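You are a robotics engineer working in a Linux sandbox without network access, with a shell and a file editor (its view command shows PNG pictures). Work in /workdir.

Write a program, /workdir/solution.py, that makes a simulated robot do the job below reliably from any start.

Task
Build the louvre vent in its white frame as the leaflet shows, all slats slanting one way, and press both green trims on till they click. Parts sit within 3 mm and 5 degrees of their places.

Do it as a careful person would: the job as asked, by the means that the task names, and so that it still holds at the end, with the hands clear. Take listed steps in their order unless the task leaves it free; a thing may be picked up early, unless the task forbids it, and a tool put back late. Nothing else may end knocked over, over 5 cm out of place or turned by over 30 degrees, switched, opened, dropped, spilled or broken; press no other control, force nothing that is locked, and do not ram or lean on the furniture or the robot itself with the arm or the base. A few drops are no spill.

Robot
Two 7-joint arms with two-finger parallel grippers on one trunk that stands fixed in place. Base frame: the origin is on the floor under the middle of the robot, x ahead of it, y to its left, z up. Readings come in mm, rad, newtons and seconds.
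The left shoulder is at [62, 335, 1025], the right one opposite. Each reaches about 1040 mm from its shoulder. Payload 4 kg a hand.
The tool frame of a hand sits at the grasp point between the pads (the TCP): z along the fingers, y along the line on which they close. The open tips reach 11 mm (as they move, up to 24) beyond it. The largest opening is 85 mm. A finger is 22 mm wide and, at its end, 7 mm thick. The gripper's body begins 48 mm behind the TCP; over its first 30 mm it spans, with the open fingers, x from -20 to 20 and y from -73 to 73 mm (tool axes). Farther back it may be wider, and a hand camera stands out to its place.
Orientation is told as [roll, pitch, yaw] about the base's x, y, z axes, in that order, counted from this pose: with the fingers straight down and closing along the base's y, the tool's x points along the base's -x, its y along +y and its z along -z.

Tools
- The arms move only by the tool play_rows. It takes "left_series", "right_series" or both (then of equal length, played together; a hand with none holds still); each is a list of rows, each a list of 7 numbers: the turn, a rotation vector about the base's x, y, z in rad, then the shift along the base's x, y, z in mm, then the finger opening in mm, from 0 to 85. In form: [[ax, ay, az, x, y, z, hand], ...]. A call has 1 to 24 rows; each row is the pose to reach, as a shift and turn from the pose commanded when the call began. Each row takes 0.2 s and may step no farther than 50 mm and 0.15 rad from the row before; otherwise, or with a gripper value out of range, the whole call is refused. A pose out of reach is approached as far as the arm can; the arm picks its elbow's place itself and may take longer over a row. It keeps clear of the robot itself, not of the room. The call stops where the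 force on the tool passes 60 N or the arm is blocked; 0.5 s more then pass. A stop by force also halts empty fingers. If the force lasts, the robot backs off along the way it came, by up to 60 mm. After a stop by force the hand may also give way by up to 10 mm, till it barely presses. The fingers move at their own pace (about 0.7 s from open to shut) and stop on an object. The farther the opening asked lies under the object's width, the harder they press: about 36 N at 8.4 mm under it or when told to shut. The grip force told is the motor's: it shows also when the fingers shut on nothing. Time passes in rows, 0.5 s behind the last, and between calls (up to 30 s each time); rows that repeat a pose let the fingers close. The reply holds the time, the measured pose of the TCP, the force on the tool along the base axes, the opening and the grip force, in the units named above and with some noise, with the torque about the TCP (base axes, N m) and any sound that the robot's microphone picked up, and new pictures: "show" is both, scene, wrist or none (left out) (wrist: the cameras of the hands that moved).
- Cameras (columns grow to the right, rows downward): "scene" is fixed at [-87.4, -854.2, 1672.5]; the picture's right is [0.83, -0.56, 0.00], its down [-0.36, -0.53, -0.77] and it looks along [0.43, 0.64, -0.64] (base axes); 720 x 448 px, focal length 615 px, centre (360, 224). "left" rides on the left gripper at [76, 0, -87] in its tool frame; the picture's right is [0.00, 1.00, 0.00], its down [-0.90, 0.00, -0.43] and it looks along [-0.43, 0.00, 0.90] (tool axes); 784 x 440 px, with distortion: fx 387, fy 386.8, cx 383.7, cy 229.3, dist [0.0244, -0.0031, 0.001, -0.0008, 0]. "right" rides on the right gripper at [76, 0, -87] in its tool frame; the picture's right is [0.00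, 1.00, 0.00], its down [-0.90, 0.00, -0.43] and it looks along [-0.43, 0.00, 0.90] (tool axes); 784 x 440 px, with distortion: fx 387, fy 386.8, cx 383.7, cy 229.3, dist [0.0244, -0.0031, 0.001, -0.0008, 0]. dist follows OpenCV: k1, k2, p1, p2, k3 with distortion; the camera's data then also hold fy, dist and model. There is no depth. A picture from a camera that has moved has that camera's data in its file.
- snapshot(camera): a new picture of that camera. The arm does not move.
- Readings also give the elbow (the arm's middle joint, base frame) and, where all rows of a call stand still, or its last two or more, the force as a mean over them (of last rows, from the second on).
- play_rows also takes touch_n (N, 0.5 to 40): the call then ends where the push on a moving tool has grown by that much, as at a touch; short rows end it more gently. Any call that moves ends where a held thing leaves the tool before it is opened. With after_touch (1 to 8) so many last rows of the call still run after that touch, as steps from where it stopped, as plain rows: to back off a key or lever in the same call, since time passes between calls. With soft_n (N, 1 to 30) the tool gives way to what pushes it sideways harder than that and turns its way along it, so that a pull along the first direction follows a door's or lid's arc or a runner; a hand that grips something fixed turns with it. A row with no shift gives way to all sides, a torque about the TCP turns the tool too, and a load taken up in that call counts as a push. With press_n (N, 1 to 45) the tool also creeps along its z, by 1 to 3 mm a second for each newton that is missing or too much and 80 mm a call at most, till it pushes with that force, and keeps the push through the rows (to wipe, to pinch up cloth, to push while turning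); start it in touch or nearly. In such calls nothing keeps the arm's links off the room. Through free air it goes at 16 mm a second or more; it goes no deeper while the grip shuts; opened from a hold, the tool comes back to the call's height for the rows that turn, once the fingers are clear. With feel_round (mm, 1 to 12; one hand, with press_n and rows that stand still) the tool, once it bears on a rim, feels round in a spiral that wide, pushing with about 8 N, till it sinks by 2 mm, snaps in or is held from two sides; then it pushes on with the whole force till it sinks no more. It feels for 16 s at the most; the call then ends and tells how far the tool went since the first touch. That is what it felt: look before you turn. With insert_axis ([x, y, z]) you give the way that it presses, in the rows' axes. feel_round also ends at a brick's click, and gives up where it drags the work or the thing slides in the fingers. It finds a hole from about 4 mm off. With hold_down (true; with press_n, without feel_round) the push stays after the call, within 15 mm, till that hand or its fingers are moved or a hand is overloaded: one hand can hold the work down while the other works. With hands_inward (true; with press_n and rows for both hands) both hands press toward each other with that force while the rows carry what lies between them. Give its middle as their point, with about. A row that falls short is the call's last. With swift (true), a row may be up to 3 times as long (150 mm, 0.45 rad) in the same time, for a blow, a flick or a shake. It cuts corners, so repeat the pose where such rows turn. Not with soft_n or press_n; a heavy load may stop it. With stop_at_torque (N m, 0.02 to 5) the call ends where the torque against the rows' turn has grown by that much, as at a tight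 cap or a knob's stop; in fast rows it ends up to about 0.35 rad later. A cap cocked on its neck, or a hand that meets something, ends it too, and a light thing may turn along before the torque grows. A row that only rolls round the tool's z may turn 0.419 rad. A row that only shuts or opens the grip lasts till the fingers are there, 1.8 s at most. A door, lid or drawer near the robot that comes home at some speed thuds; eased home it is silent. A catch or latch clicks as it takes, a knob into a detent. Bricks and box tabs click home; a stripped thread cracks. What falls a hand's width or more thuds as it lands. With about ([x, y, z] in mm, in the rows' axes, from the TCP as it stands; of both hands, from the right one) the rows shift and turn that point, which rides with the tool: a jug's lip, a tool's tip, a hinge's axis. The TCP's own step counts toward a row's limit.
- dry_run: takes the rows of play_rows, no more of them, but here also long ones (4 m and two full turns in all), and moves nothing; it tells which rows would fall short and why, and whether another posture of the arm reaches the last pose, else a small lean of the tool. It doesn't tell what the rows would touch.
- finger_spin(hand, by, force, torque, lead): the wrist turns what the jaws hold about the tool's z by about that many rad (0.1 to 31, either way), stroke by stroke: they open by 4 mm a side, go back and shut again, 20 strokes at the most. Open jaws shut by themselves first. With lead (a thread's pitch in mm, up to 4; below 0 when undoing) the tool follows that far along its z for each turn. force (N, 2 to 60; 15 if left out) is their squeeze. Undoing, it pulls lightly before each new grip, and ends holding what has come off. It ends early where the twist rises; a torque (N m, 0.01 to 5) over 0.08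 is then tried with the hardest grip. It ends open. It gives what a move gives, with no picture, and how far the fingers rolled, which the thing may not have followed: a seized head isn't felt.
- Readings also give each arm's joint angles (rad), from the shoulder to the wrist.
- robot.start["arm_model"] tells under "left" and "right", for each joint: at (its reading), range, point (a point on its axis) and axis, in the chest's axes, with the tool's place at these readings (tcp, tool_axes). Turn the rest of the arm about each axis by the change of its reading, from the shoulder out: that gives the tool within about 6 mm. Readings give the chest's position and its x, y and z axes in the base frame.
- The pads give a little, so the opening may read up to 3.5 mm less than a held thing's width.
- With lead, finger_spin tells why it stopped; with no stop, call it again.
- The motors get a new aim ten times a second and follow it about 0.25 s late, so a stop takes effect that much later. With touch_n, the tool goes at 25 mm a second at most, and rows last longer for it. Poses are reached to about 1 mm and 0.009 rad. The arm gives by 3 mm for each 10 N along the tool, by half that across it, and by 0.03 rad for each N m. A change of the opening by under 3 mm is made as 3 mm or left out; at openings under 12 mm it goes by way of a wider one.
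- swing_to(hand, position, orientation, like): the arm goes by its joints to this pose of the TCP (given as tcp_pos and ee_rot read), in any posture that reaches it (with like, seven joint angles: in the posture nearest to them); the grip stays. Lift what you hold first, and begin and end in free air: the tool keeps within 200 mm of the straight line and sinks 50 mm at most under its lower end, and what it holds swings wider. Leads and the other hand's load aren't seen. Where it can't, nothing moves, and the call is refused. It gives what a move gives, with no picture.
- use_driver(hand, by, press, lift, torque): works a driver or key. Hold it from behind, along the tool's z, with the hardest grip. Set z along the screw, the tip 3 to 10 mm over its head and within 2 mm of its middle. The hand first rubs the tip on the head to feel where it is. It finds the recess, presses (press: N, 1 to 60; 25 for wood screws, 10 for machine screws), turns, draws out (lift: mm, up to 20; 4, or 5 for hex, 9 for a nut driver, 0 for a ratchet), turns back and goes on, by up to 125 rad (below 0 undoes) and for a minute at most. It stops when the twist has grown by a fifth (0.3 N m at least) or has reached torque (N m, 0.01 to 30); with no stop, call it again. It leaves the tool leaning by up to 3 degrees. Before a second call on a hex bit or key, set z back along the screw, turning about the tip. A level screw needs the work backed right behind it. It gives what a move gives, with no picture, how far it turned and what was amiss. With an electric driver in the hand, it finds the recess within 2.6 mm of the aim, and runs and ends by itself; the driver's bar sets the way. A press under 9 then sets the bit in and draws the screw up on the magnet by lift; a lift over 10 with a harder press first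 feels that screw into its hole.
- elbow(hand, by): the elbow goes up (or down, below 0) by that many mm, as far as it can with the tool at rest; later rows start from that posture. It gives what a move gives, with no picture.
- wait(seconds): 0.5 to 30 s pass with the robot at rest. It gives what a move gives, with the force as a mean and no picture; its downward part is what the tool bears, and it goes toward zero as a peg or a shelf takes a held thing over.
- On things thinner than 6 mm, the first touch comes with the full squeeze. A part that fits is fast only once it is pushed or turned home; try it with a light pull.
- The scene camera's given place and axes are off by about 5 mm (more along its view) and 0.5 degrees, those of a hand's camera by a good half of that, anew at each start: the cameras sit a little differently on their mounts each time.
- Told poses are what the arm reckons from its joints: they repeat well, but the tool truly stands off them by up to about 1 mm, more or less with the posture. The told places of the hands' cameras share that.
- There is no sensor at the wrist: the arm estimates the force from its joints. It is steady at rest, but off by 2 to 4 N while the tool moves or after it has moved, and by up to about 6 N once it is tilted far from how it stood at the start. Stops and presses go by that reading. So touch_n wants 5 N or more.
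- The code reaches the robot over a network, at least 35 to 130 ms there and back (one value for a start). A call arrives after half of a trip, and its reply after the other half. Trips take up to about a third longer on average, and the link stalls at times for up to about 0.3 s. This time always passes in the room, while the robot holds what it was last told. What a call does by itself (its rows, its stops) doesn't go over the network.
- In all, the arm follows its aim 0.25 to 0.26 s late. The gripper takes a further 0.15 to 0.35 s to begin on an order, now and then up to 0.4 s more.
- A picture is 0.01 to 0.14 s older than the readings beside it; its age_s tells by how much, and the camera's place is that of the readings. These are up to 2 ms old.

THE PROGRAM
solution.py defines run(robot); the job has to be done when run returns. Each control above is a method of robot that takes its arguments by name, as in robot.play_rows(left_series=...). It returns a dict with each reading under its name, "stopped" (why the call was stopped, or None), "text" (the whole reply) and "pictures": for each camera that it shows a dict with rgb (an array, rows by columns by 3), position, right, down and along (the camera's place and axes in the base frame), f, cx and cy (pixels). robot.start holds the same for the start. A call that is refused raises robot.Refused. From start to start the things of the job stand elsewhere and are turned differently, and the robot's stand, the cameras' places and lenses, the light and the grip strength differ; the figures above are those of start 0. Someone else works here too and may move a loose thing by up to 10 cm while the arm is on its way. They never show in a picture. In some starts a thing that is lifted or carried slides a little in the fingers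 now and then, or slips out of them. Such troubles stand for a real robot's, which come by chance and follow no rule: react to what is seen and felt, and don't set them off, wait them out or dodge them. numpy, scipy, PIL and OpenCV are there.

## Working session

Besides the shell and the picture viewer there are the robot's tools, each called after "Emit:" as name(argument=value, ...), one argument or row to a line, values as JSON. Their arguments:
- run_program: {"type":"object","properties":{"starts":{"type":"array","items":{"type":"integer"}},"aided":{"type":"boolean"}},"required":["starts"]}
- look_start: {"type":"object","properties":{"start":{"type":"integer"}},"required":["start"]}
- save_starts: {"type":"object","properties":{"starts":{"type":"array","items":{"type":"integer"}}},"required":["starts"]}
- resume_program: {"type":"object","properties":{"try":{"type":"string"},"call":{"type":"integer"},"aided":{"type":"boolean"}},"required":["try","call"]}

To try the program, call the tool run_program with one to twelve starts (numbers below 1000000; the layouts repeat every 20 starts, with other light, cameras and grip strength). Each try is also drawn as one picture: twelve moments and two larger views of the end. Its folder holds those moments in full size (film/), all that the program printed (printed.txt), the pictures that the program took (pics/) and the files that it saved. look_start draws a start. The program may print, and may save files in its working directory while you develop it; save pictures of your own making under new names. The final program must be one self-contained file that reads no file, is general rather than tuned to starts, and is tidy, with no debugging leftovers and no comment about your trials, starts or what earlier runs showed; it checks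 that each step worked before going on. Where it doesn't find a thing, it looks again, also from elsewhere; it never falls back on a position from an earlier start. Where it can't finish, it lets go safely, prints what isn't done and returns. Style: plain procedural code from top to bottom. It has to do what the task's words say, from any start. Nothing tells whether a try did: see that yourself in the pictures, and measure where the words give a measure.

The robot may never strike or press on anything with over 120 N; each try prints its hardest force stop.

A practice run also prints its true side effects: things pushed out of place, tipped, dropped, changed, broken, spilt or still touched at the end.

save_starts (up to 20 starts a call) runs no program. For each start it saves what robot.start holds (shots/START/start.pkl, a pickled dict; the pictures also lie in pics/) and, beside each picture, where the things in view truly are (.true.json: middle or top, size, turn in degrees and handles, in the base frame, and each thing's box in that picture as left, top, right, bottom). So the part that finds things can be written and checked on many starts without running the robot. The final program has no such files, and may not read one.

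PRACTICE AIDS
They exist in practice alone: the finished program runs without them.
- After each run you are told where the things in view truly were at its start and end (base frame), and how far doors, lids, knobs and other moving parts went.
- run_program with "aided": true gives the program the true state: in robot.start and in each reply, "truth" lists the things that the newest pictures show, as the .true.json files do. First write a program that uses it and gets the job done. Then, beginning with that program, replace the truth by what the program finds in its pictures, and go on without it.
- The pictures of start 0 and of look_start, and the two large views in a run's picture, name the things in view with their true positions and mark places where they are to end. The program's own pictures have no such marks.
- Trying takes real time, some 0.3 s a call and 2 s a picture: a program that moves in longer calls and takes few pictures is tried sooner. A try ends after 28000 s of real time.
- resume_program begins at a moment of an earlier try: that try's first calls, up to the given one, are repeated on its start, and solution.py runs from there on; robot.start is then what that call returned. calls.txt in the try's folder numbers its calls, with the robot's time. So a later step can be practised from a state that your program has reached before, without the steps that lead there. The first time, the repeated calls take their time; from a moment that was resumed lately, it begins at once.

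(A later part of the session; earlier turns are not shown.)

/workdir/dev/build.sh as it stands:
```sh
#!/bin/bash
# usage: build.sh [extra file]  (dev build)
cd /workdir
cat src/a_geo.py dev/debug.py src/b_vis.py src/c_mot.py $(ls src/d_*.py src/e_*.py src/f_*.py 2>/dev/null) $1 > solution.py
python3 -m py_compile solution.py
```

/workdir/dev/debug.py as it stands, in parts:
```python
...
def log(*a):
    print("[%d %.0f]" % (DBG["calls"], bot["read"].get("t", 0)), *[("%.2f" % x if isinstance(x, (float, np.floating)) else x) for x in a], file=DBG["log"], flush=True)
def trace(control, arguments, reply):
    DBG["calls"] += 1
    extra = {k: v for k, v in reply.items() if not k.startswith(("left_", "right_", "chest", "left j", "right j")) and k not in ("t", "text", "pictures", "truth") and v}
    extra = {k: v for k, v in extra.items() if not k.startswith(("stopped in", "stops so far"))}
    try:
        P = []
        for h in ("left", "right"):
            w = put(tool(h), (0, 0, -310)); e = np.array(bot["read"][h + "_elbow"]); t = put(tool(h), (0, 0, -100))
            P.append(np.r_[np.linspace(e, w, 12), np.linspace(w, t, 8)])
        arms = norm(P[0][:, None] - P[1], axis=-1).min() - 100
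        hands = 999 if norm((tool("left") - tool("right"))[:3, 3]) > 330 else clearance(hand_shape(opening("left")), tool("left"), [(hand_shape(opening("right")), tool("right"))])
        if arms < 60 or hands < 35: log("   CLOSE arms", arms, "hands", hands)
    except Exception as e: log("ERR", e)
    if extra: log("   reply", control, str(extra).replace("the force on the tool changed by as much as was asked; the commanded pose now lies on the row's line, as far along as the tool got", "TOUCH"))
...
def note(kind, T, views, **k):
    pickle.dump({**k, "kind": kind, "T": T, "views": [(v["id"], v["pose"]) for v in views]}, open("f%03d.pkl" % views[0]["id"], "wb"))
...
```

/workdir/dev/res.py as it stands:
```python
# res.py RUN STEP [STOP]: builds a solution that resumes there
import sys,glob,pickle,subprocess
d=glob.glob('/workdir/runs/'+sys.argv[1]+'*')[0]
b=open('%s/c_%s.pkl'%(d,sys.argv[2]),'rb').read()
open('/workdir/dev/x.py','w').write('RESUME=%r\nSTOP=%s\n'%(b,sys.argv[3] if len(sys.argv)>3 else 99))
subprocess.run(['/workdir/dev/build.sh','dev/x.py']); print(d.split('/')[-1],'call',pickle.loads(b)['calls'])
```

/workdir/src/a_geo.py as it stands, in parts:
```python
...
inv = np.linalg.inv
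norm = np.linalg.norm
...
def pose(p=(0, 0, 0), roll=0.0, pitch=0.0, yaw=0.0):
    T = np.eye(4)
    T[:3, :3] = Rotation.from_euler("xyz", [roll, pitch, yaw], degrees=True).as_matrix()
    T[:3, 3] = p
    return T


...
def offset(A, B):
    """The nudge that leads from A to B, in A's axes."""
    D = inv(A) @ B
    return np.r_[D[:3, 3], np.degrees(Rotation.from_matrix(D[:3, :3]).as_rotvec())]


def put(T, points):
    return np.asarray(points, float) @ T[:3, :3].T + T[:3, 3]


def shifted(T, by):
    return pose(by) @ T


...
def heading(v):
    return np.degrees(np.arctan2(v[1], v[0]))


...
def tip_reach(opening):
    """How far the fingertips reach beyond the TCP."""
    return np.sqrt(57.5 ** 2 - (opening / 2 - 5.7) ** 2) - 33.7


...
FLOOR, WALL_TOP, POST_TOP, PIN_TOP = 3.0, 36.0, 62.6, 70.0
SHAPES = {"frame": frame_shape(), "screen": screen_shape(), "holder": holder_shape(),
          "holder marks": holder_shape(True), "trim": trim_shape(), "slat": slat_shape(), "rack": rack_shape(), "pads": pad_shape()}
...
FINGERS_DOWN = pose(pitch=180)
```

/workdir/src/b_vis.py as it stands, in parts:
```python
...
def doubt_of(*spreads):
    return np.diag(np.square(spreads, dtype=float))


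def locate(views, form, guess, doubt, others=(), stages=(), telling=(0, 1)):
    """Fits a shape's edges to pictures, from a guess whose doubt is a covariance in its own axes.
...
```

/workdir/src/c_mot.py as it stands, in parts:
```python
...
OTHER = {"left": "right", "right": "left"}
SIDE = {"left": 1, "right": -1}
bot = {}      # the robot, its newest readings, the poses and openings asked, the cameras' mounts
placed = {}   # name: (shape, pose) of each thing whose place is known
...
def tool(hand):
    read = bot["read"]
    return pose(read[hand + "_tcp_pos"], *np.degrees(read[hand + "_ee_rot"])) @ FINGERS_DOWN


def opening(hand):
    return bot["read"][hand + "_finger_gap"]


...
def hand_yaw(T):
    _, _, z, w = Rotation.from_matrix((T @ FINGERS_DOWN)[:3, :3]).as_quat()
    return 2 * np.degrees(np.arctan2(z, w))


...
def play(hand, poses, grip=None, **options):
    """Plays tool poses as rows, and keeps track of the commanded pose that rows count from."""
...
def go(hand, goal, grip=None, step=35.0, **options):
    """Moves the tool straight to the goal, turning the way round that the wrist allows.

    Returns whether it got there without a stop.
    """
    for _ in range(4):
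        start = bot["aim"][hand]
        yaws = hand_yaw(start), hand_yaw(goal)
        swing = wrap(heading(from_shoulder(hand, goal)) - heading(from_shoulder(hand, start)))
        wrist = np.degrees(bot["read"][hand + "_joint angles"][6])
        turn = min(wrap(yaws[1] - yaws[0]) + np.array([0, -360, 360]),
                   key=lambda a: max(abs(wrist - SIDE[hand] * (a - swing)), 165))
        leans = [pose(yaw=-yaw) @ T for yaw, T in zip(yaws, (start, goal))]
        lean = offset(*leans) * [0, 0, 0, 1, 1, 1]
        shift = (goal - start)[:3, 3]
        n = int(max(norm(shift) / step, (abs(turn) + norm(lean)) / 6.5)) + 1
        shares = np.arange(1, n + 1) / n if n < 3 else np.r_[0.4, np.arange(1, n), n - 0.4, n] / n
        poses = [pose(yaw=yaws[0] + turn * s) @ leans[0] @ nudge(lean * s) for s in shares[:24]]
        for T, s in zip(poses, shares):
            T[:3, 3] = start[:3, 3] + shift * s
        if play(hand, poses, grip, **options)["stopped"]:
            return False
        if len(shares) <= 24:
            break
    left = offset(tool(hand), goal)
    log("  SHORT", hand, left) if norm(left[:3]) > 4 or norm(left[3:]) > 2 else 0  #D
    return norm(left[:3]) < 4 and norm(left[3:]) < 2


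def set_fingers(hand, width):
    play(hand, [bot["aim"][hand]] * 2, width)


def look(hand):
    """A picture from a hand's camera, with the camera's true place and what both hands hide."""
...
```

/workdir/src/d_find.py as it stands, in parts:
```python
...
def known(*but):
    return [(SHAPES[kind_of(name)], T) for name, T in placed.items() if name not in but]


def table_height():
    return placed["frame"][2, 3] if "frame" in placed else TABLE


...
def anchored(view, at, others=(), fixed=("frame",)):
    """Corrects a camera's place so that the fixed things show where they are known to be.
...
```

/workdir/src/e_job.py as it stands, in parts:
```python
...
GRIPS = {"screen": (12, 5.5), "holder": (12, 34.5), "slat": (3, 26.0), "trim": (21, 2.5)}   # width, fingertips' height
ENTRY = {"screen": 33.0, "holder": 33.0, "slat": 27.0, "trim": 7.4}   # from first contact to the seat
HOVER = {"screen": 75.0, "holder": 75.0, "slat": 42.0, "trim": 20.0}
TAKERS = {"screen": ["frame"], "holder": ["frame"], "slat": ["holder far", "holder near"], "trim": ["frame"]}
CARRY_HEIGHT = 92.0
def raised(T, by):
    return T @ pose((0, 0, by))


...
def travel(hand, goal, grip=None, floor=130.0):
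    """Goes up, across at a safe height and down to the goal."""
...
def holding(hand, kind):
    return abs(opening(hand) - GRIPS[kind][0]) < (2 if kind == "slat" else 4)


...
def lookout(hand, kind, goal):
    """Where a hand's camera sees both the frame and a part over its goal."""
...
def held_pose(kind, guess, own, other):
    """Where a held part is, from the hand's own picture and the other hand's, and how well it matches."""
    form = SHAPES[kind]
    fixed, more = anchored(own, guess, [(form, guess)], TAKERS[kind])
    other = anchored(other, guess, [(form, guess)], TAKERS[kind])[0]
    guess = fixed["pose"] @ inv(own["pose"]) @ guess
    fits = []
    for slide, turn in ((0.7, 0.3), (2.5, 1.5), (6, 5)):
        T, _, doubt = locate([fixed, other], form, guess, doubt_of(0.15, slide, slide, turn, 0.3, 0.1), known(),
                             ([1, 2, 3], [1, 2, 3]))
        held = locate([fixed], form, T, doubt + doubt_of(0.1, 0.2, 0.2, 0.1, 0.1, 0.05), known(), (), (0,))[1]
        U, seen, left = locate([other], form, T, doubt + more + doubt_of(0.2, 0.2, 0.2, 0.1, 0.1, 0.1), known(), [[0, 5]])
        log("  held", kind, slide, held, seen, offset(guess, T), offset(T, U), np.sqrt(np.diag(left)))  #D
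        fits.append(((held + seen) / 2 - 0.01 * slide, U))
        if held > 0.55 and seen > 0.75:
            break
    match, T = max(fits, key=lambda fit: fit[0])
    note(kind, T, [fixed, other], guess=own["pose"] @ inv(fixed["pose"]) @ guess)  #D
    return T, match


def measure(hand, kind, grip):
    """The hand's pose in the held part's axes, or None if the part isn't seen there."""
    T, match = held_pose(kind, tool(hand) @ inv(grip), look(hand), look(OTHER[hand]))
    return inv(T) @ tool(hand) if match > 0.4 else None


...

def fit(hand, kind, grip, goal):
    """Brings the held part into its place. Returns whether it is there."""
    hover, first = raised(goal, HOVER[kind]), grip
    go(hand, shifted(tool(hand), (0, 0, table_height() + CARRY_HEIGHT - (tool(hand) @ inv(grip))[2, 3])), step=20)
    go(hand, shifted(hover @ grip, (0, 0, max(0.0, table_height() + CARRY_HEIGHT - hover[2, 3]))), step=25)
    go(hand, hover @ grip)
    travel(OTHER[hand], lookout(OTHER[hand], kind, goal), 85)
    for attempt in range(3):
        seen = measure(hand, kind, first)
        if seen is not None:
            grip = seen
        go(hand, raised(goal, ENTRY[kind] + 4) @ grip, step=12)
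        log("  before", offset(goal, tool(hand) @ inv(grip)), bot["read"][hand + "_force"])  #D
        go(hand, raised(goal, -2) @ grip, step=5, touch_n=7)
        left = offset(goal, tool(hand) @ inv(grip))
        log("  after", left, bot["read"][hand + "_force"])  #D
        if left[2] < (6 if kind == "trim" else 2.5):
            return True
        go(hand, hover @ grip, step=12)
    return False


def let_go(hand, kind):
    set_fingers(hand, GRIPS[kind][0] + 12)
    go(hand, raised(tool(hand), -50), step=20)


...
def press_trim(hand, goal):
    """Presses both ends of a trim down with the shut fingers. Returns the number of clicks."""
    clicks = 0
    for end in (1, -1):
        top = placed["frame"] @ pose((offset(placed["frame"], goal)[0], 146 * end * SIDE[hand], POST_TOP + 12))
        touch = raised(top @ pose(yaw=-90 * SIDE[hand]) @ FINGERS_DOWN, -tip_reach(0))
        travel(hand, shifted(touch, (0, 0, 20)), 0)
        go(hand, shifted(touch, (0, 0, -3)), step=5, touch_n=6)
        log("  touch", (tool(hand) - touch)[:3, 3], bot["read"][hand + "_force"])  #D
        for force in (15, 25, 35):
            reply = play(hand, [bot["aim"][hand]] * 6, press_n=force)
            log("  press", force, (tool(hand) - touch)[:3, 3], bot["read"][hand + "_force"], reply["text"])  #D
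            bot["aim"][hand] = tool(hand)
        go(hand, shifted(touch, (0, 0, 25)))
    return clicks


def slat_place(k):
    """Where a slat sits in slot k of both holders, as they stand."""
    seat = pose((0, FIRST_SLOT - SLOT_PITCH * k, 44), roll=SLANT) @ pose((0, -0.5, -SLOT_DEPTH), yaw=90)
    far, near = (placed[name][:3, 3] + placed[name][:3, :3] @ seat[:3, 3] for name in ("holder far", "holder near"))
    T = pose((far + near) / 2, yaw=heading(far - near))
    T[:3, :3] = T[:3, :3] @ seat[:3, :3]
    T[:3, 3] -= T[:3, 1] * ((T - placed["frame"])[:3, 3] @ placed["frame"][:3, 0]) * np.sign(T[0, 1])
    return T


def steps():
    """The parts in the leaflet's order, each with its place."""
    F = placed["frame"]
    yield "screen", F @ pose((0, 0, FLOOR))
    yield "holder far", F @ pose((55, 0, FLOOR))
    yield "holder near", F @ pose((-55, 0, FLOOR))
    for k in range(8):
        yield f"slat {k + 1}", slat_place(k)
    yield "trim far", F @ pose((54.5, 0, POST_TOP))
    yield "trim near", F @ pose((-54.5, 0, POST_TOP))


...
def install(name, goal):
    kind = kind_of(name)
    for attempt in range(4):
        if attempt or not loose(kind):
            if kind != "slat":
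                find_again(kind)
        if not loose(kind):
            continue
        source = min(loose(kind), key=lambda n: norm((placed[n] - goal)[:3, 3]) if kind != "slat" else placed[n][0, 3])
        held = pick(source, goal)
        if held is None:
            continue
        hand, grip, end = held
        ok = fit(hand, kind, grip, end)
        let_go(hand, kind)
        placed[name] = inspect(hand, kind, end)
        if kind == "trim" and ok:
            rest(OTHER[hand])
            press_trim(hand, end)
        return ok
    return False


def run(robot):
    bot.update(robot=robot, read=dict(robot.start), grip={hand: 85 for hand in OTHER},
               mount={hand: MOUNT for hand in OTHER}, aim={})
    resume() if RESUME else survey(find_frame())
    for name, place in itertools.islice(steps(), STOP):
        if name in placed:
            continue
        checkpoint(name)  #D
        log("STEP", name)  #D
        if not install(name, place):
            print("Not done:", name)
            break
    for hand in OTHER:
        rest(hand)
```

```bash
cd /workdir; ls runs | tail -2; grep -v "refine" runs/014*/log.txt | grep "^\[" | cut -c1-220 | head -70
```

```text
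013_start0
014_start0
[234 411] cpu 0.48 real 273.62
[234 411] STEP trim far
[234 411]   plan trim loose 0 4.13 left yaw 180.07 -89.92 [ 0.  32.  26.1] clear 11.94
[239 423]   near look trim loose 0 0.88 [ 0.07 -0.53 -0.86  0.07 -0.   -0.01]
[241 426]   still there 0.94 0.96 [-0.02  0.   -0.4   0.13 -0.01  0.03]
[243 428]   still there 0.74 0.95 [-0.13  0.   -0.25  0.05 -0.01 -0.03]
[243 428]   at grip [ 0.37 -0.29  0.27 -0.17 -0.08  0.09]
[244 430]   gap 20.80 36.00 [0.2, -0.2, 0.8]
[250 440]     anchor 4 0.00 [-0.  0.  0.  0. -0. -0.] [0.8 0.8 0.8 0.2 0.2 0.2]
[250 440]     anchor 5 0.78 [-0.17 -0.1  -0.23 -0.06 -0.07  0.03] [0.19 0.26 0.38 0.09 0.15 0.06]
[250 440]   held trim 0.70 0.94 0.74 [ 0.06  0.25  0.76 -0.03 -0.03  0.06] [ 0.13  0.14 -0.03  0.03 -0.08 -0.02] [0.21 0.69 0.73 0.26 0.35 0.1 ]
[250 440]   held trim 2.50 0.93 0.74 [ 0.06  0.21  1.1   0.04 -0.03  0.05] [ 0.09  0.21 -0.1   0.06 -0.08  0.  ] [0.21 0.91 0.78 0.34 0.35 0.1 ]
[250 440]   held trim 6 0.93 0.73 [ 0.06  0.2   1.14  0.05 -0.03  0.05] [ 0.09  0.23 -0.11  0.07 -0.08  0.01] [0.21 0.95 0.78 0.36 0.35 0.1 ]
[251 442]   before [ 0.46  0.54 12.15  0.07 -0.11  0.06] [-0.8, -0.9, 0.2]
[252 444]    reply play_rows {'stopped': "stopped in row 5 (left hand): TOUCH"}
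[252 444]   after [ 0.51  0.14  0.95  0.07 -0.23  0.06] [-1.8, -0.9, 2.5]
[255 447]     anchor 6 0.00 [0. 0. 0. 0. 0. 0.] [0.8 0.8 0.8 0.2 0.2 0.2]
[256 448]     anchor 7 0.72 [-0.1  -0.14 -0.27 -0.04 -0.11  0.01] [0.17 0.27 0.4  0.1  0.16 0.06]
[256 448]   inspect trim 0.82 [ 0.29 -0.3   1.36  0.06 -0.17  0.05] [0.1  0.62 0.55 0.28 0.45 0.05]
[260 455]    reply play_rows {'stopped': "stopped in row 7 (left hand): TOUCH"}
[260 455]   touch [0.81 0.09 2.27] [-1.2, 0.0, 4.6]
[261 457]   press 15 [0.81 0.19 0.87] [-4.4, 1.8, 14.7] t: 457.1
[262 459]   press 25 [0.81 0.19 0.67] [-8.0, 2.9, 25.6] t: 458.9
[263 461]   press 35 [0.81 0.29 0.57] [-10.4, 2.8, 34.6] t: 460.6
[264 461]   SHORT left [  0.36   0.47 -21.63  -0.57  -0.4    0.31]
[268 468]    reply play_rows {'stopped': "stopped in row 7 (left hand): TOUCH"}
[268 468]   touch [ 0.11 -0.31  2.47] [-1.2, 0.0, 4.0]
[269 470]   press 15 [ 0.21 -0.31  1.17] [-5.6, 2.9, 13.3] t: 470.2
[270 472]   press 25 [ 0.11 -0.41  0.97] [-7.9, 5.1, 24.6] t: 472.0
[271 474]   press 35 [ 0.11 -0.51  0.87] [-10.9, 7.7, 35.4] t: 473.8
[272 474]   SHORT left [ -0.23  -0.28 -23.72  -0.4    0.11  -0.09]
[272 474] cpu 2.59 real 328.69
[272 474] STEP trim near
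[272 474]   plan trim loose 1 4.38 right yaw 180.11 -89.92 [  0.  -32.   26.1] clear 16.52
[277 486]   near look trim loose 1 0.94 [-0.38 -1.12 -1.09  0.04 -0.   -0.01]
[279 488]   still there 0.99 0.96 [ 0.44  0.   -0.81  0.19  0.02  0.02]
[281 491]   still there 0.90 0.95 [ 0.54  0.   -0.79  0.12  0.02  0.01]
[281 491]   at grip [-0.26  0.29  0.18 -0.17 -0.14 -0.1 ]
[282 492]   gap 21.30 35.70 [-0.4, 0.5, 1.2]
[288 503]     anchor 11 0.00 [ 0.  0.  0.  0.  0. -0.] [0.8 0.8 0.8 0.2 0.2 0.2]
[288 503]     anchor 12 0.71 [ 0.24  0.67  0.03  0.04 -0.05 -0.04] [0.26 0.3  0.53 0.16 0.16 0.1 ]
[288 503]   held trim 0.70 0.88 0.75 [ 0.1  -0.4   0.11  0.01  0.03 -0.09] [ 0.2  -0.15 -0.05 -0.01  0.01  0.05] [0.2  0.7  0.75 0.28 0.34 0.1 ]
[288 503]   held trim 2.50 0.95 0.82 [ 0.08 -1.34  0.26 -0.41  0.01 -0.06] [ 0.24 -0.11 -0.08 -0.01 -0.01  0.1 ] [0.21 0.93 0.83 0.42 0.34 0.11]
[289 504]   before [-0.42 -0.32 11.03 -0.11 -0.23  0.06] [-2.3, 1.9, -0.3]
[290 506]    reply play_rows {'stopped': "stopped in row 4 (right hand): TOUCH"}
[290 506]   after [ 0.28  0.28  7.03 -0.11 -0.23  0.06] [-3.4, -0.7, -0.5]
[293 508]     anchor 13 0.00 [ 0.  0.  0. -0. -0.  0.] [0.8 0.8 0.8 0.2 0.2 0.2]
[293 508]     anchor 14 0.72 [ 0.35  0.65  0.07  0.03 -0.05 -0.01] [0.26 0.31 0.53 0.16 0.17 0.1 ]
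[293 508]   held trim 0.70 0.93 0.80 [ 0.19 -0.29 -0.06 -0.11  0.09 -0.15] [ 0.14 -0.2  -0.13 -0.02 -0.   -0.01] [0.21 0.7  0.75 0.28 0.34 0.1 ]
[294 509]   before [-0.11 -0.5  10.79  0.07 -0.08 -0.02] [-1.9, 1.7, 0.2]
[295 511]   after [0.18 0.05 0.26 0.19 0.04 0.1 ] [-1.0, -0.8, 3.9]
[298 515]     anchor 15 0.00 [0. 0. 0. 0. 0. 0.] [0.8 0.8 0.8 0.2 0.2 0.2]
[299 516]     anchor 16 0.70 [0.46 0.6  0.11 0.05 0.01 0.01] [0.25 0.31 0.55 0.17 0.17 0.1 ]
[299 516]   inspect trim 0.82 [-0.09 -0.51 -0.27  0.01  0.09 -0.  ] [0.1  0.54 0.55 0.13 0.45 0.05]
[304 529]    reply play_rows {'stopped': "stopped in row 7 (right hand): TOUCH"}
[304 529]   touch [ 0.81 -0.47  1.77] [-1.0, 0.8, 3.1]
[305 530]   press 15 [ 0.81 -0.57  0.67] [-3.1, -1.2, 14.8] t: 530.5
[306 532]   press 25 [ 0.81 -0.67  0.57] [-5.8, -2.5, 24.6] t: 532.2
[307 534]   press 35 [ 0.81 -0.77  0.37] [-8.4, -3.7, 34.7] t: 534.0
[308 535]   SHORT right [  0.79  -1.05 -17.82   0.11  -0.8    0.22]
[312 541]    reply play_rows {'stopped': "stopped in row 7 (right hand): TOUCH"}
[312 541]   touch [0.41 0.63 2.07] [-1.2, 0.3, 1.9]
[313 543]   press 15 [0.61 0.73 0.87] [-3.6, -1.4, 15.2] t: 542.9
[314 545]   press 25 [0.51 0.73 0.77] [-6.1, -3.7, 24.7] t: 544.7
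[315 546]   press 35 [0.51 0.83 0.67] [-8.9, -6.8, 35.5] t: 546.5
[316 547]   SHORT right [ -0.27  -0.16 -23.03   0.57   0.    -0.07]
```

```bash
cd /workdir && grep -n -i "sound\|click\|heard\|micro" runs/014*/log.txt runs/014*/calls.txt | head; sed -n '/press 15/,/press 35/p' runs/014*/log.txt | head -50 | cut -c1-200 | grep -v "^right\|^chest"; ls runs/014*/ runs/014*/film | tr '\n' ' '
```

```text
[261 457]   press 15 [0.81 0.19 0.87] [-4.4, 1.8, 14.7] t: 457.1
left_tcp_pos: [613.5, 166.5, 839.3]
left_ee_rot: [0.005, -0.001, -1.571]
left_force: [-4.4, 1.8, 14.7]
left_mean force: [-3.38, 1.45, 12.24]
left_ft_torque: [-0.22, 0.01, -0.11]
left_finger_gap: 0.0
left_gripper_force: 26.0
left_joint angles: [0.403, 0.822, 0.225, 1.307, -0.19, 1.028, -1.723]
left_elbow: [346.1, 214.0, 1310.0]
left joints allow a turn about the tool's z of: [5.585, -1.745]
[262 459]   press 25 [0.81 0.19 0.67] [-8.0, 2.9, 25.6] t: 458.9
left_tcp_pos: [613.5, 166.5, 839.1]
left_ee_rot: [0.009, -0.005, -1.571]
left_force: [-8.0, 2.9, 25.6]
left_mean force: [-7.51, 2.85, 23.69]
left_ft_torque: [-0.29, 0.1, -0.14]
left_finger_gap: 0.0
left_gripper_force: 25.9
left_joint angles: [0.4, 0.82, 0.222, 1.309, -0.194, 1.025, -1.717]
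left_elbow: [346.0, 214.9, 1311.1]
left joints allow a turn about the tool's z of: [5.585, -1.745]
[263 461]   press 35 [0.81 0.29 0.57] [-10.4, 2.8, 34.6] t: 460.6
[269 470]   press 15 [ 0.21 -0.31  1.17] [-5.6, 2.9, 13.3] t: 470.2
left_tcp_pos: [613.3, -126.0, 839.6]
left_ee_rot: [0.003, -0.004, -1.571]
left_force: [-5.6, 2.9, 13.3]
left_mean force: [-2.89, 1.16, 11.77]
runs/014_start0/: c_trim_far.pkl c_trim_near.pkl calls.txt f004.pkl f006.pkl f011.pkl f013.pkl f015.pkl film film.png log.txt pics printed.txt solution.py v001.pkl v002.pkl v003.pkl v004.pkl v005.pkl v006.pkl v007.pkl v008.pkl v009.pkl v010.pkl v011.pkl v012.pkl v013.pkl v014.pkl v015.pkl v016.pkl  runs/014_start0/film: 00_0s.png 01_28s.png 02_68s.png 03_90s.png 04_119s.png 05_153s.png 06_191s.png 07_241s.png 08_303s.png 09_375s.png 10_465s.png 11_553s.png 
```

```bash
cd /workdir && python3 dev/off.py f 014 1.0 4 15
```

```text
(no output)
```

View /workdir/m0.png

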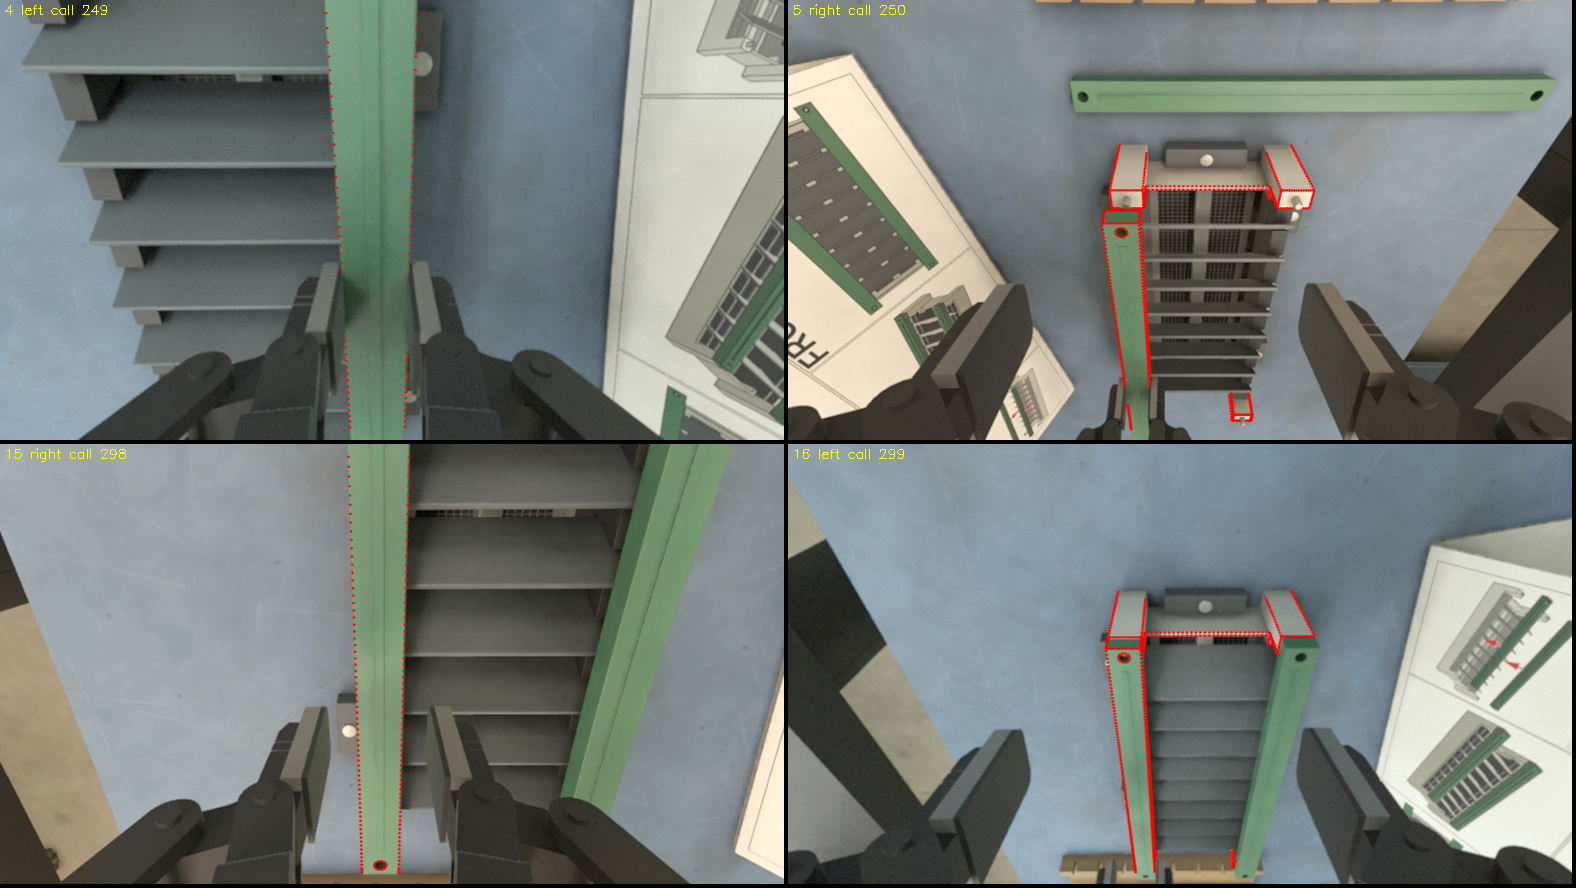

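```bash
cd /workdir && python3 - <<'E'
s=open('dev/debug.py').read()
a=s.index("    extra = {k: v for k, v in reply.items()"); b=s.index("    try:\n        P = []")
s=s[:a]+'''    usual = ("t:", "chest", "stops so far") + tuple(h + k for h in ("left", "right") for k in ("_tcp_pos", "_ee_rot", "_force", "_mean force", "_ft_torque", "_finger_gap", "_gripper_force", "_joint angles", "_elbow", " joints allow"))
    extra = [l for l in reply["text"].splitlines() if l.strip() and not l.startswith(usual) and not l.startswith(("picture", "pics/"))]
'''+s[b:]
open('dev/debug.py','w').write(s)
s=open('src/c_mot.py').read()
old=s[s.index("        if play(hand, poses, grip, **options)"):s.index("def set_fingers")]
new='''        if play(hand, poses, grip, **options)["stopped"]:
            return False
        left = offset(tool(hand), goal)
        if norm(left[:3]) < 4 and norm(left[3:]) < 2:
            return True
        log("  SHORT", hand, left) if len(shares) <= 24 else 0  #D
        if norm(offset(start, tool(hand))) < 1:
            break
    return False


'''
s=s.replace(old,new)
open('src/c_mot.py','w').write(s)
s=open('src/e_job.py').read()
s=s.replace(''', reply["text"])  #D''',''')  #D''')
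s=s.replace('''        go(hand, shifted(touch, (0, 0, 25)))
    return clicks''','''        go(hand, shifted(touch, (0, 0, 25)))
    grip = goal @ pose((0, 0, 2.5)) @ pose(yaw=hand_yaw(touch) - heading(goal[:, 0])) @ FINGERS_DOWN @ pose((0, 0, -tip_reach(21)))
    travel(hand, shifted(grip, (0, 0, 30)), 33)
    go(hand, grip); set_fingers(hand, 0)
    log("gap", opening(hand), bot["read"][hand + "_force"])
    go(hand, shifted(grip, (0, 0, 4)), step=1, touch_n=6)
    log("pull", (tool(hand) - grip)[:3, 3], bot["read"][hand + "_force"])
    go(hand, grip)
    let_go(hand, "trim")
    return clicks''')
open('src/e_job.py','w').write(s)
E
python3 dev/res.py 013 trim_far 12
```

```text
013_start0 call 234
```

Emit:
resume_program(
  try="013_start0",
  call=234,
)

```text
start 0: the program ran to its end; ended at 493 s after 52 calls; force stops 0; side effects: none; picture: runs/015_start0/film.png
truly, at the start (base frame, mm): insect screen middle [484.0, 321.0, 749.0], turned 13.0 degrees; slat holder middle [345.0, 2.0, 762.0], turned -86.0 degrees; slat holder middle [421.0, 49.0, 762.0], turned -94.0 degrees; louvre slat middle [399.0, -282.0, 769.0], turned 0.0 degrees; louvre slat middle [433.0, -282.0, 769.0], turned 0.0 degrees; louvre slat middle [467.0, -282.0, 769.0], turned 0.0 degrees; louvre slat middle [501.0, -282.0, 769.0], turned 0.0 degrees; louvre slat middle [535.0, -282.0, 769.0], turned 0.0 degrees; louvre slat middle [569.0, -282.0, 769.0], turned 0.0 degrees; louvre slat middle [603.0, -282.0, 769.0], turned 0.0 degrees; louvre slat middle [637.0, -282.0, 769.0], turned 0.0 degrees; cover trim middle [518.0, 222.0, 746.0], turned 0.0 degrees; cover trim middle [493.0, -177.0, 746.0], turned 0.0 degrees; louvre frame middle [558.0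, 20.0, 775.0], turned -90.0 degrees; louvre leaflet middle [843.0, 24.0, 873.0], turned -80.0 degrees
truly, at the end (base frame, mm): insect screen middle [559.0, 20.0, 752.0], turned 90.0 degrees; slat holder middle [503.0, 21.0, 765.0], turned -90.0 degrees; slat holder middle [614.0, 21.0, 765.0], turned -90.0 degrees; louvre slat middle [559.0, 133.0, 782.0], turned 90.0 degrees; louvre slat middle [558.0, 101.0, 782.0], turned 90.0 degrees; louvre slat middle [559.0, 69.0, 782.0], turned 90.0 degrees; louvre slat middle [559.0, 37.0, 782.0], turned 90.0 degrees; louvre slat middle [559.0, 5.0, 782.0], turned 90.0 degrees; louvre slat middle [559.0, -27.0, 782.0], turned 90.0 degrees; louvre slat middle [559.0, -59.0, 782.0], turned 90.0 degrees; louvre slat middle [559.0, -91.0, 782.0], turned 90.0 degrees; cover trim middle [613.0, 21.0, 810.0], turned 90.0 degrees; cover trim middle [493.0, -177.0, 746.0], turned 0.0 degrees
```

```bash
cd /workdir; grep -v "refine\|anchor\|still" runs/015*/log.txt | cut -c1-250 | head -70
```

```text
[234 411] cpu 0.27 real 0.84
[234 411] STEP trim far
[234 411]   plan trim loose 0 4.13 left yaw 180.07 -89.92 [ 0.  32.  26.1] clear 11.94
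[239 423]   near look trim loose 0 0.81 [-0.04 -0.68 -0.82  0.06 -0.   -0.  ]
[243 428]   at grip [ 0.21 -0.48  0.2  -0.34  0.11 -0.02]
[244 430]   gap 20.80 35.30 [-1.4, -1.0, 0.2]
[250 440]   held trim 0.70 0.97 0.74 [ 0.    0.55  0.88 -0.08 -0.03 -0.01] [ 0.05  0.06  0.1   0.03 -0.04 -0.03] [0.2  0.69 0.73 0.26 0.34 0.09]
[250 440]   held trim 2.50 0.99 0.74 [ 0.01  0.81  1.12  0.09 -0.02 -0.01] [ 0.02  0.02  0.06  0.03 -0.04 -0.01] [0.2  0.9  0.77 0.34 0.34 0.1 ]
[250 440]   held trim 6 0.99 0.74 [ 0.01  0.89  1.14  0.12 -0.02 -0.01] [ 0.01  0.02  0.05  0.03 -0.04 -0.  ] [0.2  0.93 0.78 0.36 0.34 0.1 ]
[251 442]   before [ 0.41  0.26 11.77  0.13 -0.18 -0.13] [-1.5, -1.2, -0.2]
[252 444]    reply play_rows ["stopped in row 5 (left hand): TOUCH"]
[252 444]   after [ 0.23  0.01  0.84  0.01 -0.47 -0.13] [-1.2, 0.2, 2.3]
[256 448]   inspect trim 0.80 [ 0.28 -0.14  1.35  0.04 -0.19 -0.05] [0.1  0.58 0.51 0.21 0.45 0.05]
[260 455]    reply play_rows ["stopped in row 7 (left hand): TOUCH"]
[260 455]   touch [0.41 0.29 2.37] [-1.2, 0.0, 4.5]
[261 457]   press 15 [0.81 0.49 0.97] [-5.4, 0.1, 14.2]
[262 459]   press 25 [0.81 0.59 0.87] [-9.2, 1.6, 25.4]
[263 461]   press 35 [0.81 0.59 0.67] [-12.3, 2.9, 34.6]
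[264 461]   SHORT left [  1.02   1.03 -22.12  -0.17  -0.8    0.2 ]
[269 469]    reply play_rows ["stopped in row 7 (left hand): TOUCH"]
[269 469]   touch [ 0.11 -1.11  2.27] [-1.4, 0.5, 2.5]
[270 471]   press 15 [ 0.31 -0.11  1.17] [-5.4, 1.9, 15.3]
[271 472]   press 25 [ 0.21 -0.11  1.07] [-7.9, 4.3, 24.7]
[272 474]   press 35 [ 0.21 -0.21  0.97] [-10.6, 6.5, 34.2]
[273 475]   SHORT left [ -0.2   -0.58 -23.62  -0.4    0.29   0.2 ]
[274 476]   SHORT left [-0.07  0.67 -4.63 -0.23 -0.17  0.2 ]
[275 477]   SHORT left [-0.57  0.46 -4.33 -0.29 -0.17  0.2 ]
[281 484] gap 21.30 [-0.8, -0.2, 2.0]
[282 486] pull [-0.29 -0.01  3.09] [-0.9, -2.1, -0.8]
```

```bash
cd /workdir && python3 - <<'E'
s=open('src/c_mot.py').read()
s=s.replace('''        log("  SHORT", hand, left) if len(shares) <= 24 else 0  #D
''','''        log("  SHORT", hand, left) if len(shares) <= 24 else 0  #D
        if len(shares) <= 24:
            bot["aim"][hand] = tool(hand)
''')
open('src/c_mot.py','w').write(s)
s=open('src/e_job.py').read()
s=s.replace("for end in (1, -1):","for end in (0,):").replace("for force in (15, 25, 35):","for force in (10, 15, 20, 25, 30, 35, 40, 45):")
open('src/e_job.py','w').write(s)
E
python3 dev/res.py 013 trim_far 12
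```

```text
013_start0 call 234
```

Emit:
resume_program(
  try="013_start0",
  call=234,
)

```text
start 0: the program ran to its end; ended at 487 s after 46 calls; force stops 0; side effects: none; picture: runs/016_start0/film.png
truly, at the start (base frame, mm): insect screen middle [484.0, 321.0, 749.0], turned 13.0 degrees; slat holder middle [345.0, 2.0, 762.0], turned -86.0 degrees; slat holder middle [421.0, 49.0, 762.0], turned -94.0 degrees; louvre slat middle [399.0, -282.0, 769.0], turned 0.0 degrees; louvre slat middle [433.0, -282.0, 769.0], turned 0.0 degrees; louvre slat middle [467.0, -282.0, 769.0], turned 0.0 degrees; louvre slat middle [501.0, -282.0, 769.0], turned 0.0 degrees; louvre slat middle [535.0, -282.0, 769.0], turned 0.0 degrees; louvre slat middle [569.0, -282.0, 769.0], turned 0.0 degrees; louvre slat middle [603.0, -282.0, 769.0], turned 0.0 degrees; louvre slat middle [637.0, -282.0, 769.0], turned 0.0 degrees; cover trim middle [518.0, 222.0, 746.0], turned 0.0 degrees; cover trim middle [493.0, -177.0, 746.0], turned 0.0 degrees; louvre frame middle [558.0, 20.0, 775.0], turned -90.0 degrees; louvre leaflet middle [843.0, 24.0, 873.0], turned -80.0 degrees
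truly, at the end (base frame, mm): insect screen middle [559.0, 20.0, 752.0], turned 90.0 degrees; slat holder middle [503.0, 21.0, 765.0], turned -90.0 degrees; slat holder middle [614.0, 21.0, 765.0], turned -90.0 degrees; louvre slat middle [559.0, 133.0, 782.0], turned 90.0 degrees; louvre slat middle [559.0, 101.0, 782.0], turned 90.0 degrees; louvre slat middle [559.0, 69.0, 782.0], turned 90.0 degrees; louvre slat middle [559.0, 37.0, 782.0], turned 90.0 degrees; louvre slat middle [559.0, 5.0, 782.0], turned 90.0 degrees; louvre slat middle [559.0, -27.0, 782.0], turned 90.0 degrees; louvre slat middle [559.0, -59.0, 782.0], turned 90.0 degrees; louvre slat middle [559.0, -91.0, 782.0], turned 90.0 degrees; cover trim middle [613.0, 21.0, 809.0], turned 90.0 degrees; cover trim middle [493.0, -177.0, 746.0], turned 0.0 degrees
```

```bash
cd /workdir; dev/lg 016 before
```

```text
[251 443]   before [-0.47 -0.26 11.04 -0.1   0.06 -0.06] [-0.8, -0.2, 0.6]
[252 445]   after [ 0.21 -0.16  1.64 -0.1  -0.29 -0.17] [-1.8, -0.2, 5.4]
[256 450]   inspect trim 0.82 [ 0.23 -0.04  1.09  0.04 -0.13 -0.1 ] [0.1  0.57 0.5  0.2  0.45 0.05]
[260 457]    reply play_rows ["stopped in row 7 (left hand): TOUCH"]
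[260 457]   touch [ 0.51 -0.21  2.27] [-1.2, 0.0, 0.6]
[261 458]   press 10 [ 0.41 -0.21  1.97] [-2.8, 0.7, 10.9]
[262 460]   press 15 [ 0.61 -0.31  1.87] [-4.8, 2.2, 15.0]
[263 462]   press 20 [ 0.81 -0.31  1.77] [-6.6, 2.8, 19.8]
[264 464]    reply play_rows ['heard: snap']
[264 464]   press 25 [ 0.21 -0.01  0.87] [-9.3, 3.0, 25.5]
[265 466]   press 30 [ 0.31 -0.01  0.87] [-12.3, 4.6, 31.1]
[266 467]   press 35 [ 0.31 -0.01  0.77] [-13.8, 5.6, 35.4]
[267 469]   press 40 [ 0.21 -0.01  0.77] [-13.7, 5.6, 39.9]
[268 471]   press 45 [ 0.31 -0.01  0.77] [-15.9, 6.8, 45.5]
[269 472]   SHORT left [ -0.03  -0.73 -23.92  -0.29   0.11   0.14]
[270 473]   SHORT left [-0.39  1.33 -7.32 -0.29 -0.23  0.  ]
[275 478] gap 20.80 [0.5, -0.3, 1.6]
[276 479]    reply play_rows ["stopped in row 6 (left hand): TOUCH"]
[276 479] pull [ 0.01  0.29 -0.21] [0.7, -0.3, 1.4]
```

```bash
cd /workdir && python3 - <<'E'
s=open('src/e_job.py').read()
old=s[s.index("def fit("):s.index("def slat_place(")]
new='''def seated(hand, kind, goal):
    """The part's pose if the cameras see it sit in its place, else None."""
    hands = [OTHER[hand]] if kind == "slat" else [hand, OTHER[hand]]
    views = [anchored(look(h), goal, [(SHAPES[kind], goal)], TAKERS[kind])[0] for h in hands]
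    T, match, doubt = locate(views, SHAPES[kind], goal, doubt_of(0.3 if kind == "slat" else 0.7, 1, 1.5, 0.5, 0.5, 0.3),
                             known(), ([2, 3], [0, 5], [1, 2]), (1, 2))
    off = offset(goal, T)
    log("  seated", kind, match, off, np.sqrt(np.diag(doubt)))  #D
    note(kind, T, views)  #D
    return T if match > 0.4 and norm(off[:2]) < 2.5 and abs(off[2]) < 3 and abs(off[3]) < 1.0 else None


def fit(hand, kind, grip, goal):
    """Brings the held part into its place. Returns whether it is there."""
    hover = raised(goal, HOVER[kind])
    here = tool(hand) @ inv(grip)
    for T in (here, hover):
        go(hand, shifted(T @ grip, (0, 0, max(0.0, table_height() + CARRY_HEIGHT - T[2, 3]))), step=22)
        if not holding(hand, kind):
            return False
    for attempt in range(6):
        go(hand, hover @ grip, step=15)
        travel(OTHER[hand], lookout(OTHER[hand], kind, goal), 85)
        if not holding(hand, kind):
            return False
        seen = measure(hand, kind, grip)
        if seen is None:
            continue
        grip = seen
        go(hand, raised(goal, ENTRY[kind] + 4) @ grip, step=12)
        log("  before", offset(goal, tool(hand) @ inv(grip)), bot["read"][hand + "_force"])  #D
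        go(hand, raised(goal, -2) @ grip, step=5, touch_n=7)
        left = offset(goal, tool(hand) @ inv(grip))
        log("  after", left, bot["read"][hand + "_force"])  #D
        if left[2] < 2.5 and seated(hand, kind, goal) is not None:
            return True
    return False


def let_go(hand, kind):
    set_fingers(hand, GRIPS[kind][0] + 12)
    go(hand, raised(bot["aim"][hand], -50), step=20)


def press_trim(hand, trim):
    """Presses on a trim's middle with the shut fingers. Returns whether it clicked."""
    touch = raised(pose(put(trim, (0, 0, 12)), yaw=-90 * SIDE[hand]) @ FINGERS_DOWN, -tip_reach(0))
    go(hand, shifted(touch, (0, 0, 30)), 0)
    clicked = False
    for force in (30, 40, 40):
        go(hand, shifted(touch, (0, 0, 6)))
        reply = play(hand, [shifted(touch, (0, 0, -depth)) for depth in np.linspace(-4, 36, 21)], touch_n=force)
        clicked = any(sound in reply["text"] for sound in ("snap", "click"))
        log("  press", force, clicked, (tool(hand) - touch)[:3, 3], bot["read"][hand + "_force"], reply.get("heard"))  #D
        if clicked:
            break
    go(hand, shifted(touch, (0, 0, 60)))
    return clicked


'''
s=s.replace(old,new)
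old=s[s.index("        ok = fit("):s.index("def run(")]
new='''        if not fit(hand, kind, grip, end):
            log("FAILED", opening(hand))  #D
            if not holding(hand, kind):  #D
                travel(hand, shifted(tool(hand), (0, 0, 100)), 85); look(hand); look(OTHER[hand])  #D
            return False
        let_go(hand, kind)
        T = seated(hand, kind, end)
        if T is None:
            return False
        placed[name] = T
        return kind != "trim" or press_trim(hand, end)
    return False


'''
s=s.replace(old,new)
s=s.replace('"trim": 7.4}','"trim": 6.4}').replace('F @ pose((54.5, 0, POST_TOP))','F @ pose((54.5, 0, POST_TOP + 1))').replace('F @ pose((-54.5, 0, POST_TOP))','F @ pose((-54.5, 0, POST_TOP + 1))')
s=s.replace("((0.7, 0.3), (2.5, 1.5), (6, 5))","((0.7, 0.3), (2.5, 1.5), (7, 7))")
s=s.replace("held > 0.55 and seen > 0.75","held > 0.6 and seen > 0.7")
open('src/e_job.py','w').write(s)
E
dev/build.sh
```

```text
(no output)
```

Emit:
run_program(
  starts=[1,2,3,4],
)

```text
start 1: the program ran to its end; ended at 553 s after 308 calls; force stops 0; side effects: none; picture: runs/017_start1/film.png
truly, at the start (base frame, mm): insect screen middle [630.0, 431.0, 749.0], turned 10.0 degrees; slat holder middle [483.0, 116.0, 762.0], turned -91.0 degrees; slat holder middle [395.0, 111.0, 762.0], turned 102.0 degrees; louvre slat middle [449.0, -182.0, 769.0], turned 0.0 degrees; louvre slat middle [483.0, -182.0, 769.0], turned 0.0 degrees; louvre slat middle [517.0, -182.0, 769.0], turned 0.0 degrees; louvre slat middle [551.0, -182.0, 769.0], turned 0.0 degrees; louvre slat middle [585.0, -182.0, 769.0], turned 0.0 degrees; louvre slat middle [619.0, -182.0, 769.0], turned 0.0 degrees; louvre slat middle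 [653.0, -182.0, 769.0], turned 0.0 degrees; louvre slat middle [687.0, -182.0, 769.0], turned 0.0 degrees; cover trim middle [546.0, 320.0, 746.0], turned -3.0 degrees; cover trim middle [561.0, -76.0, 746.0], turned -2.0 degrees; louvre frame middle [608.0, 120.0, 775.0], turned -90.0 degrees; louvre leaflet middle [875.0, 89.0, 873.0], turned -95.0 degrees
truly, at the end (base frame, mm): insect screen middle [608.0, 119.0, 752.0], turned 90.0 degrees; slat holder middle [664.0, 121.0, 765.0], turned -90.0 degrees; louvre slat middle [608.0, 168.0, 782.0], turned 90.0 degrees; louvre slat middle [608.0, 136.0, 782.0], turned 90.0 degrees; louvre slat middle [609.0, 104.0, 782.0], turned 90.0 degrees; louvre slat middle [608.0, 72.0, 782.0], turned 90.0 degrees; louvre slat middle [608.0, 40.0, 782.0], turned 90.0 degrees; louvre slat middle [608.0, 8.0, 782.0], turned 90.0 degrees; cover trim middle [553.0, 120.0, 809.0], turned 90.0 degrees; cover trim middle [662.0, 120.0, 809.0], turned 90.0 degrees; louvre frame middle [608.0, 120.0, 775.0], turned -90.0 degrees

start 2: the program ran to its end; ended at 272 s after 142 calls; force stops 0; side effects: none; picture: runs/017_start2/film.png
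truly, at the start (base frame, mm): insect screen middle [531.0, 285.0, 749.0], turned -3.0 degrees; slat holder middle [436.0, -53.0, 762.0], turned -82.0 degrees; slat holder middle [374.0, -37.0, 762.0], turned -93.0 degrees; louvre slat middle [399.0, -332.0, 769.0], turned 0.0 degrees; louvre slat middle [433.0, -332.0, 769.0], turned 0.0 degrees; louvre slat middle [467.0, -332.0, 769.0], turned 0.0 degrees; louvre slat middle [501.0, -332.0, 769.0], turned 0.0 degrees; louvre slat middle [535.0, -332.0, 769.0], turned 0.0 degrees; louvre slat middle [569.0, -332.0, 769.0], turned 0.0 degrees; louvre slat middle [603.0, -332.0, 769.0], turned 0.0 degrees; louvre slat middle [637.0, -332.0, 769.0], turned 0.0 degrees; cover trim middle [550.0, 167.0, 746.0], turned 1.0 degrees; cover trim middle [491.0, -229.0, 746.0], turned 3.0 degrees; louvre frame middle [558.0, -30.0, 775.0], turned -90.0 degrees
truly, at the end (base frame, mm): insect screen middle [558.0, -30.0, 752.0], turned -90.0 degrees; slat holder middle [614.0, -29.0, 765.0], turned -90.0 degrees; slat holder middle [503.0, -29.0, 765.0], turned -90.0 degrees; louvre slat middle [558.0, 82.0, 782.0], turned 90.0 degrees; louvre slat middle [558.0, 50.0, 782.0], turned 90.0 degrees; louvre slat middle [549.0, -92.0, 771.0], turned 0.0 degrees; louvre slat middle [501.0, -332.0, 769.0], turned 0.0 degrees; louvre slat middle [535.0, -332.0, 769.0], turned 0.0 degrees; louvre slat middle [569.0, -332.0, 769.0], turned 0.0 degrees; louvre slat middle [603.0, -332.0, 769.0], turned 0.0 degrees; louvre slat middle [637.0, -332.0, 769.0], turned 0.0 degrees; cover trim middle [550.0, 167.0, 746.0], turned 1.0 degrees; cover trim middle [491.0, -229.0, 746.0], turned 3.0 degrees; louvre frame middle [558.0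, -30.0, 775.0], turned -90.0 degrees
Not done: slat 3

start 3: the program ran to its end; ended at 393 s after 213 calls; force stops 0; side effects: none; picture: runs/017_start3/film.png
truly, at the start (base frame, mm): insect screen middle [665.0, 374.0, 749.0], turned -167.0 degrees; slat holder middle [490.0, 86.0, 762.0], turned -94.0 degrees; slat holder middle [412.0, 90.0, 762.0], turned 88.0 degrees; louvre slat middle [449.0, -232.0, 769.0], turned 0.0 degrees; louvre slat middle [483.0, -232.0, 769.0], turned 0.0 degrees; louvre slat middle [517.0, -232.0, 769.0], turned 0.0 degrees; louvre slat middle [551.0, -232.0, 769.0], turned 0.0 degrees; louvre slat middle [585.0, -232.0, 769.0], turned 0.0 degrees; louvre slat middle [619.0, -232.0, 769.0], turned 0.0 degrees; louvre slat middle [653.0, -232.0, 769.0], turned 0.0 degrees; louvre slat middle [687.0, -232.0, 769.0], turned 0.0 degrees; cover trim middle [531.0, 263.0, 746.0], turned 2.0 degrees; cover trim middle [564.0, -140.0, 746.0], turned 1.0 degrees; louvre frame middle [608.0, 70.0, 775.0], turned -90.0 degrees
truly, at the end (base frame, mm): insect screen middle [608.0, 69.0, 752.0], turned -90.0 degrees; slat holder middle [663.0, 70.0, 765.0], turned -90.0 degrees; slat holder middle [553.0, 70.0, 765.0], turned -90.0 degrees; louvre slat middle [609.0, 181.0, 782.0], turned 90.0 degrees; louvre slat middle [609.0, 149.0, 782.0], turned 90.0 degrees; louvre slat middle [609.0, 117.0, 782.0], turned 90.0 degrees; louvre slat middle [608.0, 85.0, 782.0], turned 90.0 degrees; louvre slat middle [608.0, 53.0, 782.0], turned 90.0 degrees; louvre slat middle [608.0, 21.0, 782.0], turned 90.0 degrees; louvre slat middle [653.0, -232.0, 769.0], turned 0.0 degrees; louvre slat middle [687.0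, -232.0, 769.0], turned 0.0 degrees; cover trim middle [531.0, 263.0, 746.0], turned 2.0 degrees; cover trim middle [564.0, -140.0, 746.0], turned 1.0 degrees; louvre frame middle [608.0, 69.0, 775.0], turned -90.0 degrees
Not done: slat 6

start 4: the program ran to its end; ended at 219 s after 112 calls; force stops 0; side effects: none; picture: runs/017_start4/film.png
truly, at the start (base frame, mm): insect screen middle [481.0, 339.0, 749.0], turned -173.0 degrees; slat holder middle [426.0, 25.0, 762.0], turned -92.0 degrees; slat holder middle [361.0, -6.0, 762.0], turned 91.0 degrees; louvre slat middle [399.0, -282.0, 769.0], turned 0.0 degrees; louvre slat middle [433.0, -282.0, 769.0], turned 0.0 degrees; louvre slat middle [467.0, -282.0, 769.0], turned 0.0 degrees; louvre slat middle [501.0, -282.0, 769.0], turned 0.0 degrees; louvre slat middle [535.0, -282.0, 769.0], turned 0.0 degrees; louvre slat middle [569.0, -282.0, 769.0], turned 0.0 degrees; louvre slat middle [603.0, -282.0, 769.0], turned 0.0 degrees; louvre slat middle [637.0, -282.0, 769.0], turned 0.0 degrees; cover trim middle [480.0, 221.0, 746.0], turned 6.0 degrees; cover trim middle [491.0, -193.0, 746.0], turned -1.0 degrees; louvre frame middle [558.0, 20.0, 775.0], turned -90.0 degrees
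truly, at the end (base frame, mm): insect screen middle [558.0, 20.0, 752.0], turned -90.0 degrees; slat holder middle [613.0, 21.0, 765.0], turned -90.0 degrees; slat holder middle [503.0, 21.0, 765.0], turned -90.0 degrees; louvre slat middle [559.0, 132.0, 782.0], turned 90.0 degrees; louvre slat middle [433.0, -282.0, 769.0], turned 0.0 degrees; louvre slat middle [467.0, -282.0, 769.0], turned 0.0 degrees; louvre slat middle [501.0, -282.0, 769.0], turned 0.0 degrees; louvre slat middle [535.0, -282.0, 769.0], turned 0.0 degrees; louvre slat middle [569.0, -282.0, 769.0], turned 0.0 degrees; louvre slat middle [603.0, -282.0, 769.0], turned 0.0 degrees; louvre slat middle [637.0, -282.0, 769.0], turned 0.0 degrees; cover trim middle [480.0, 221.0, 746.0], turned 6.0 degrees; cover trim middle [491.0, -193.0, 746.0], turned -1.0 degrees
Not done: slat 1
```

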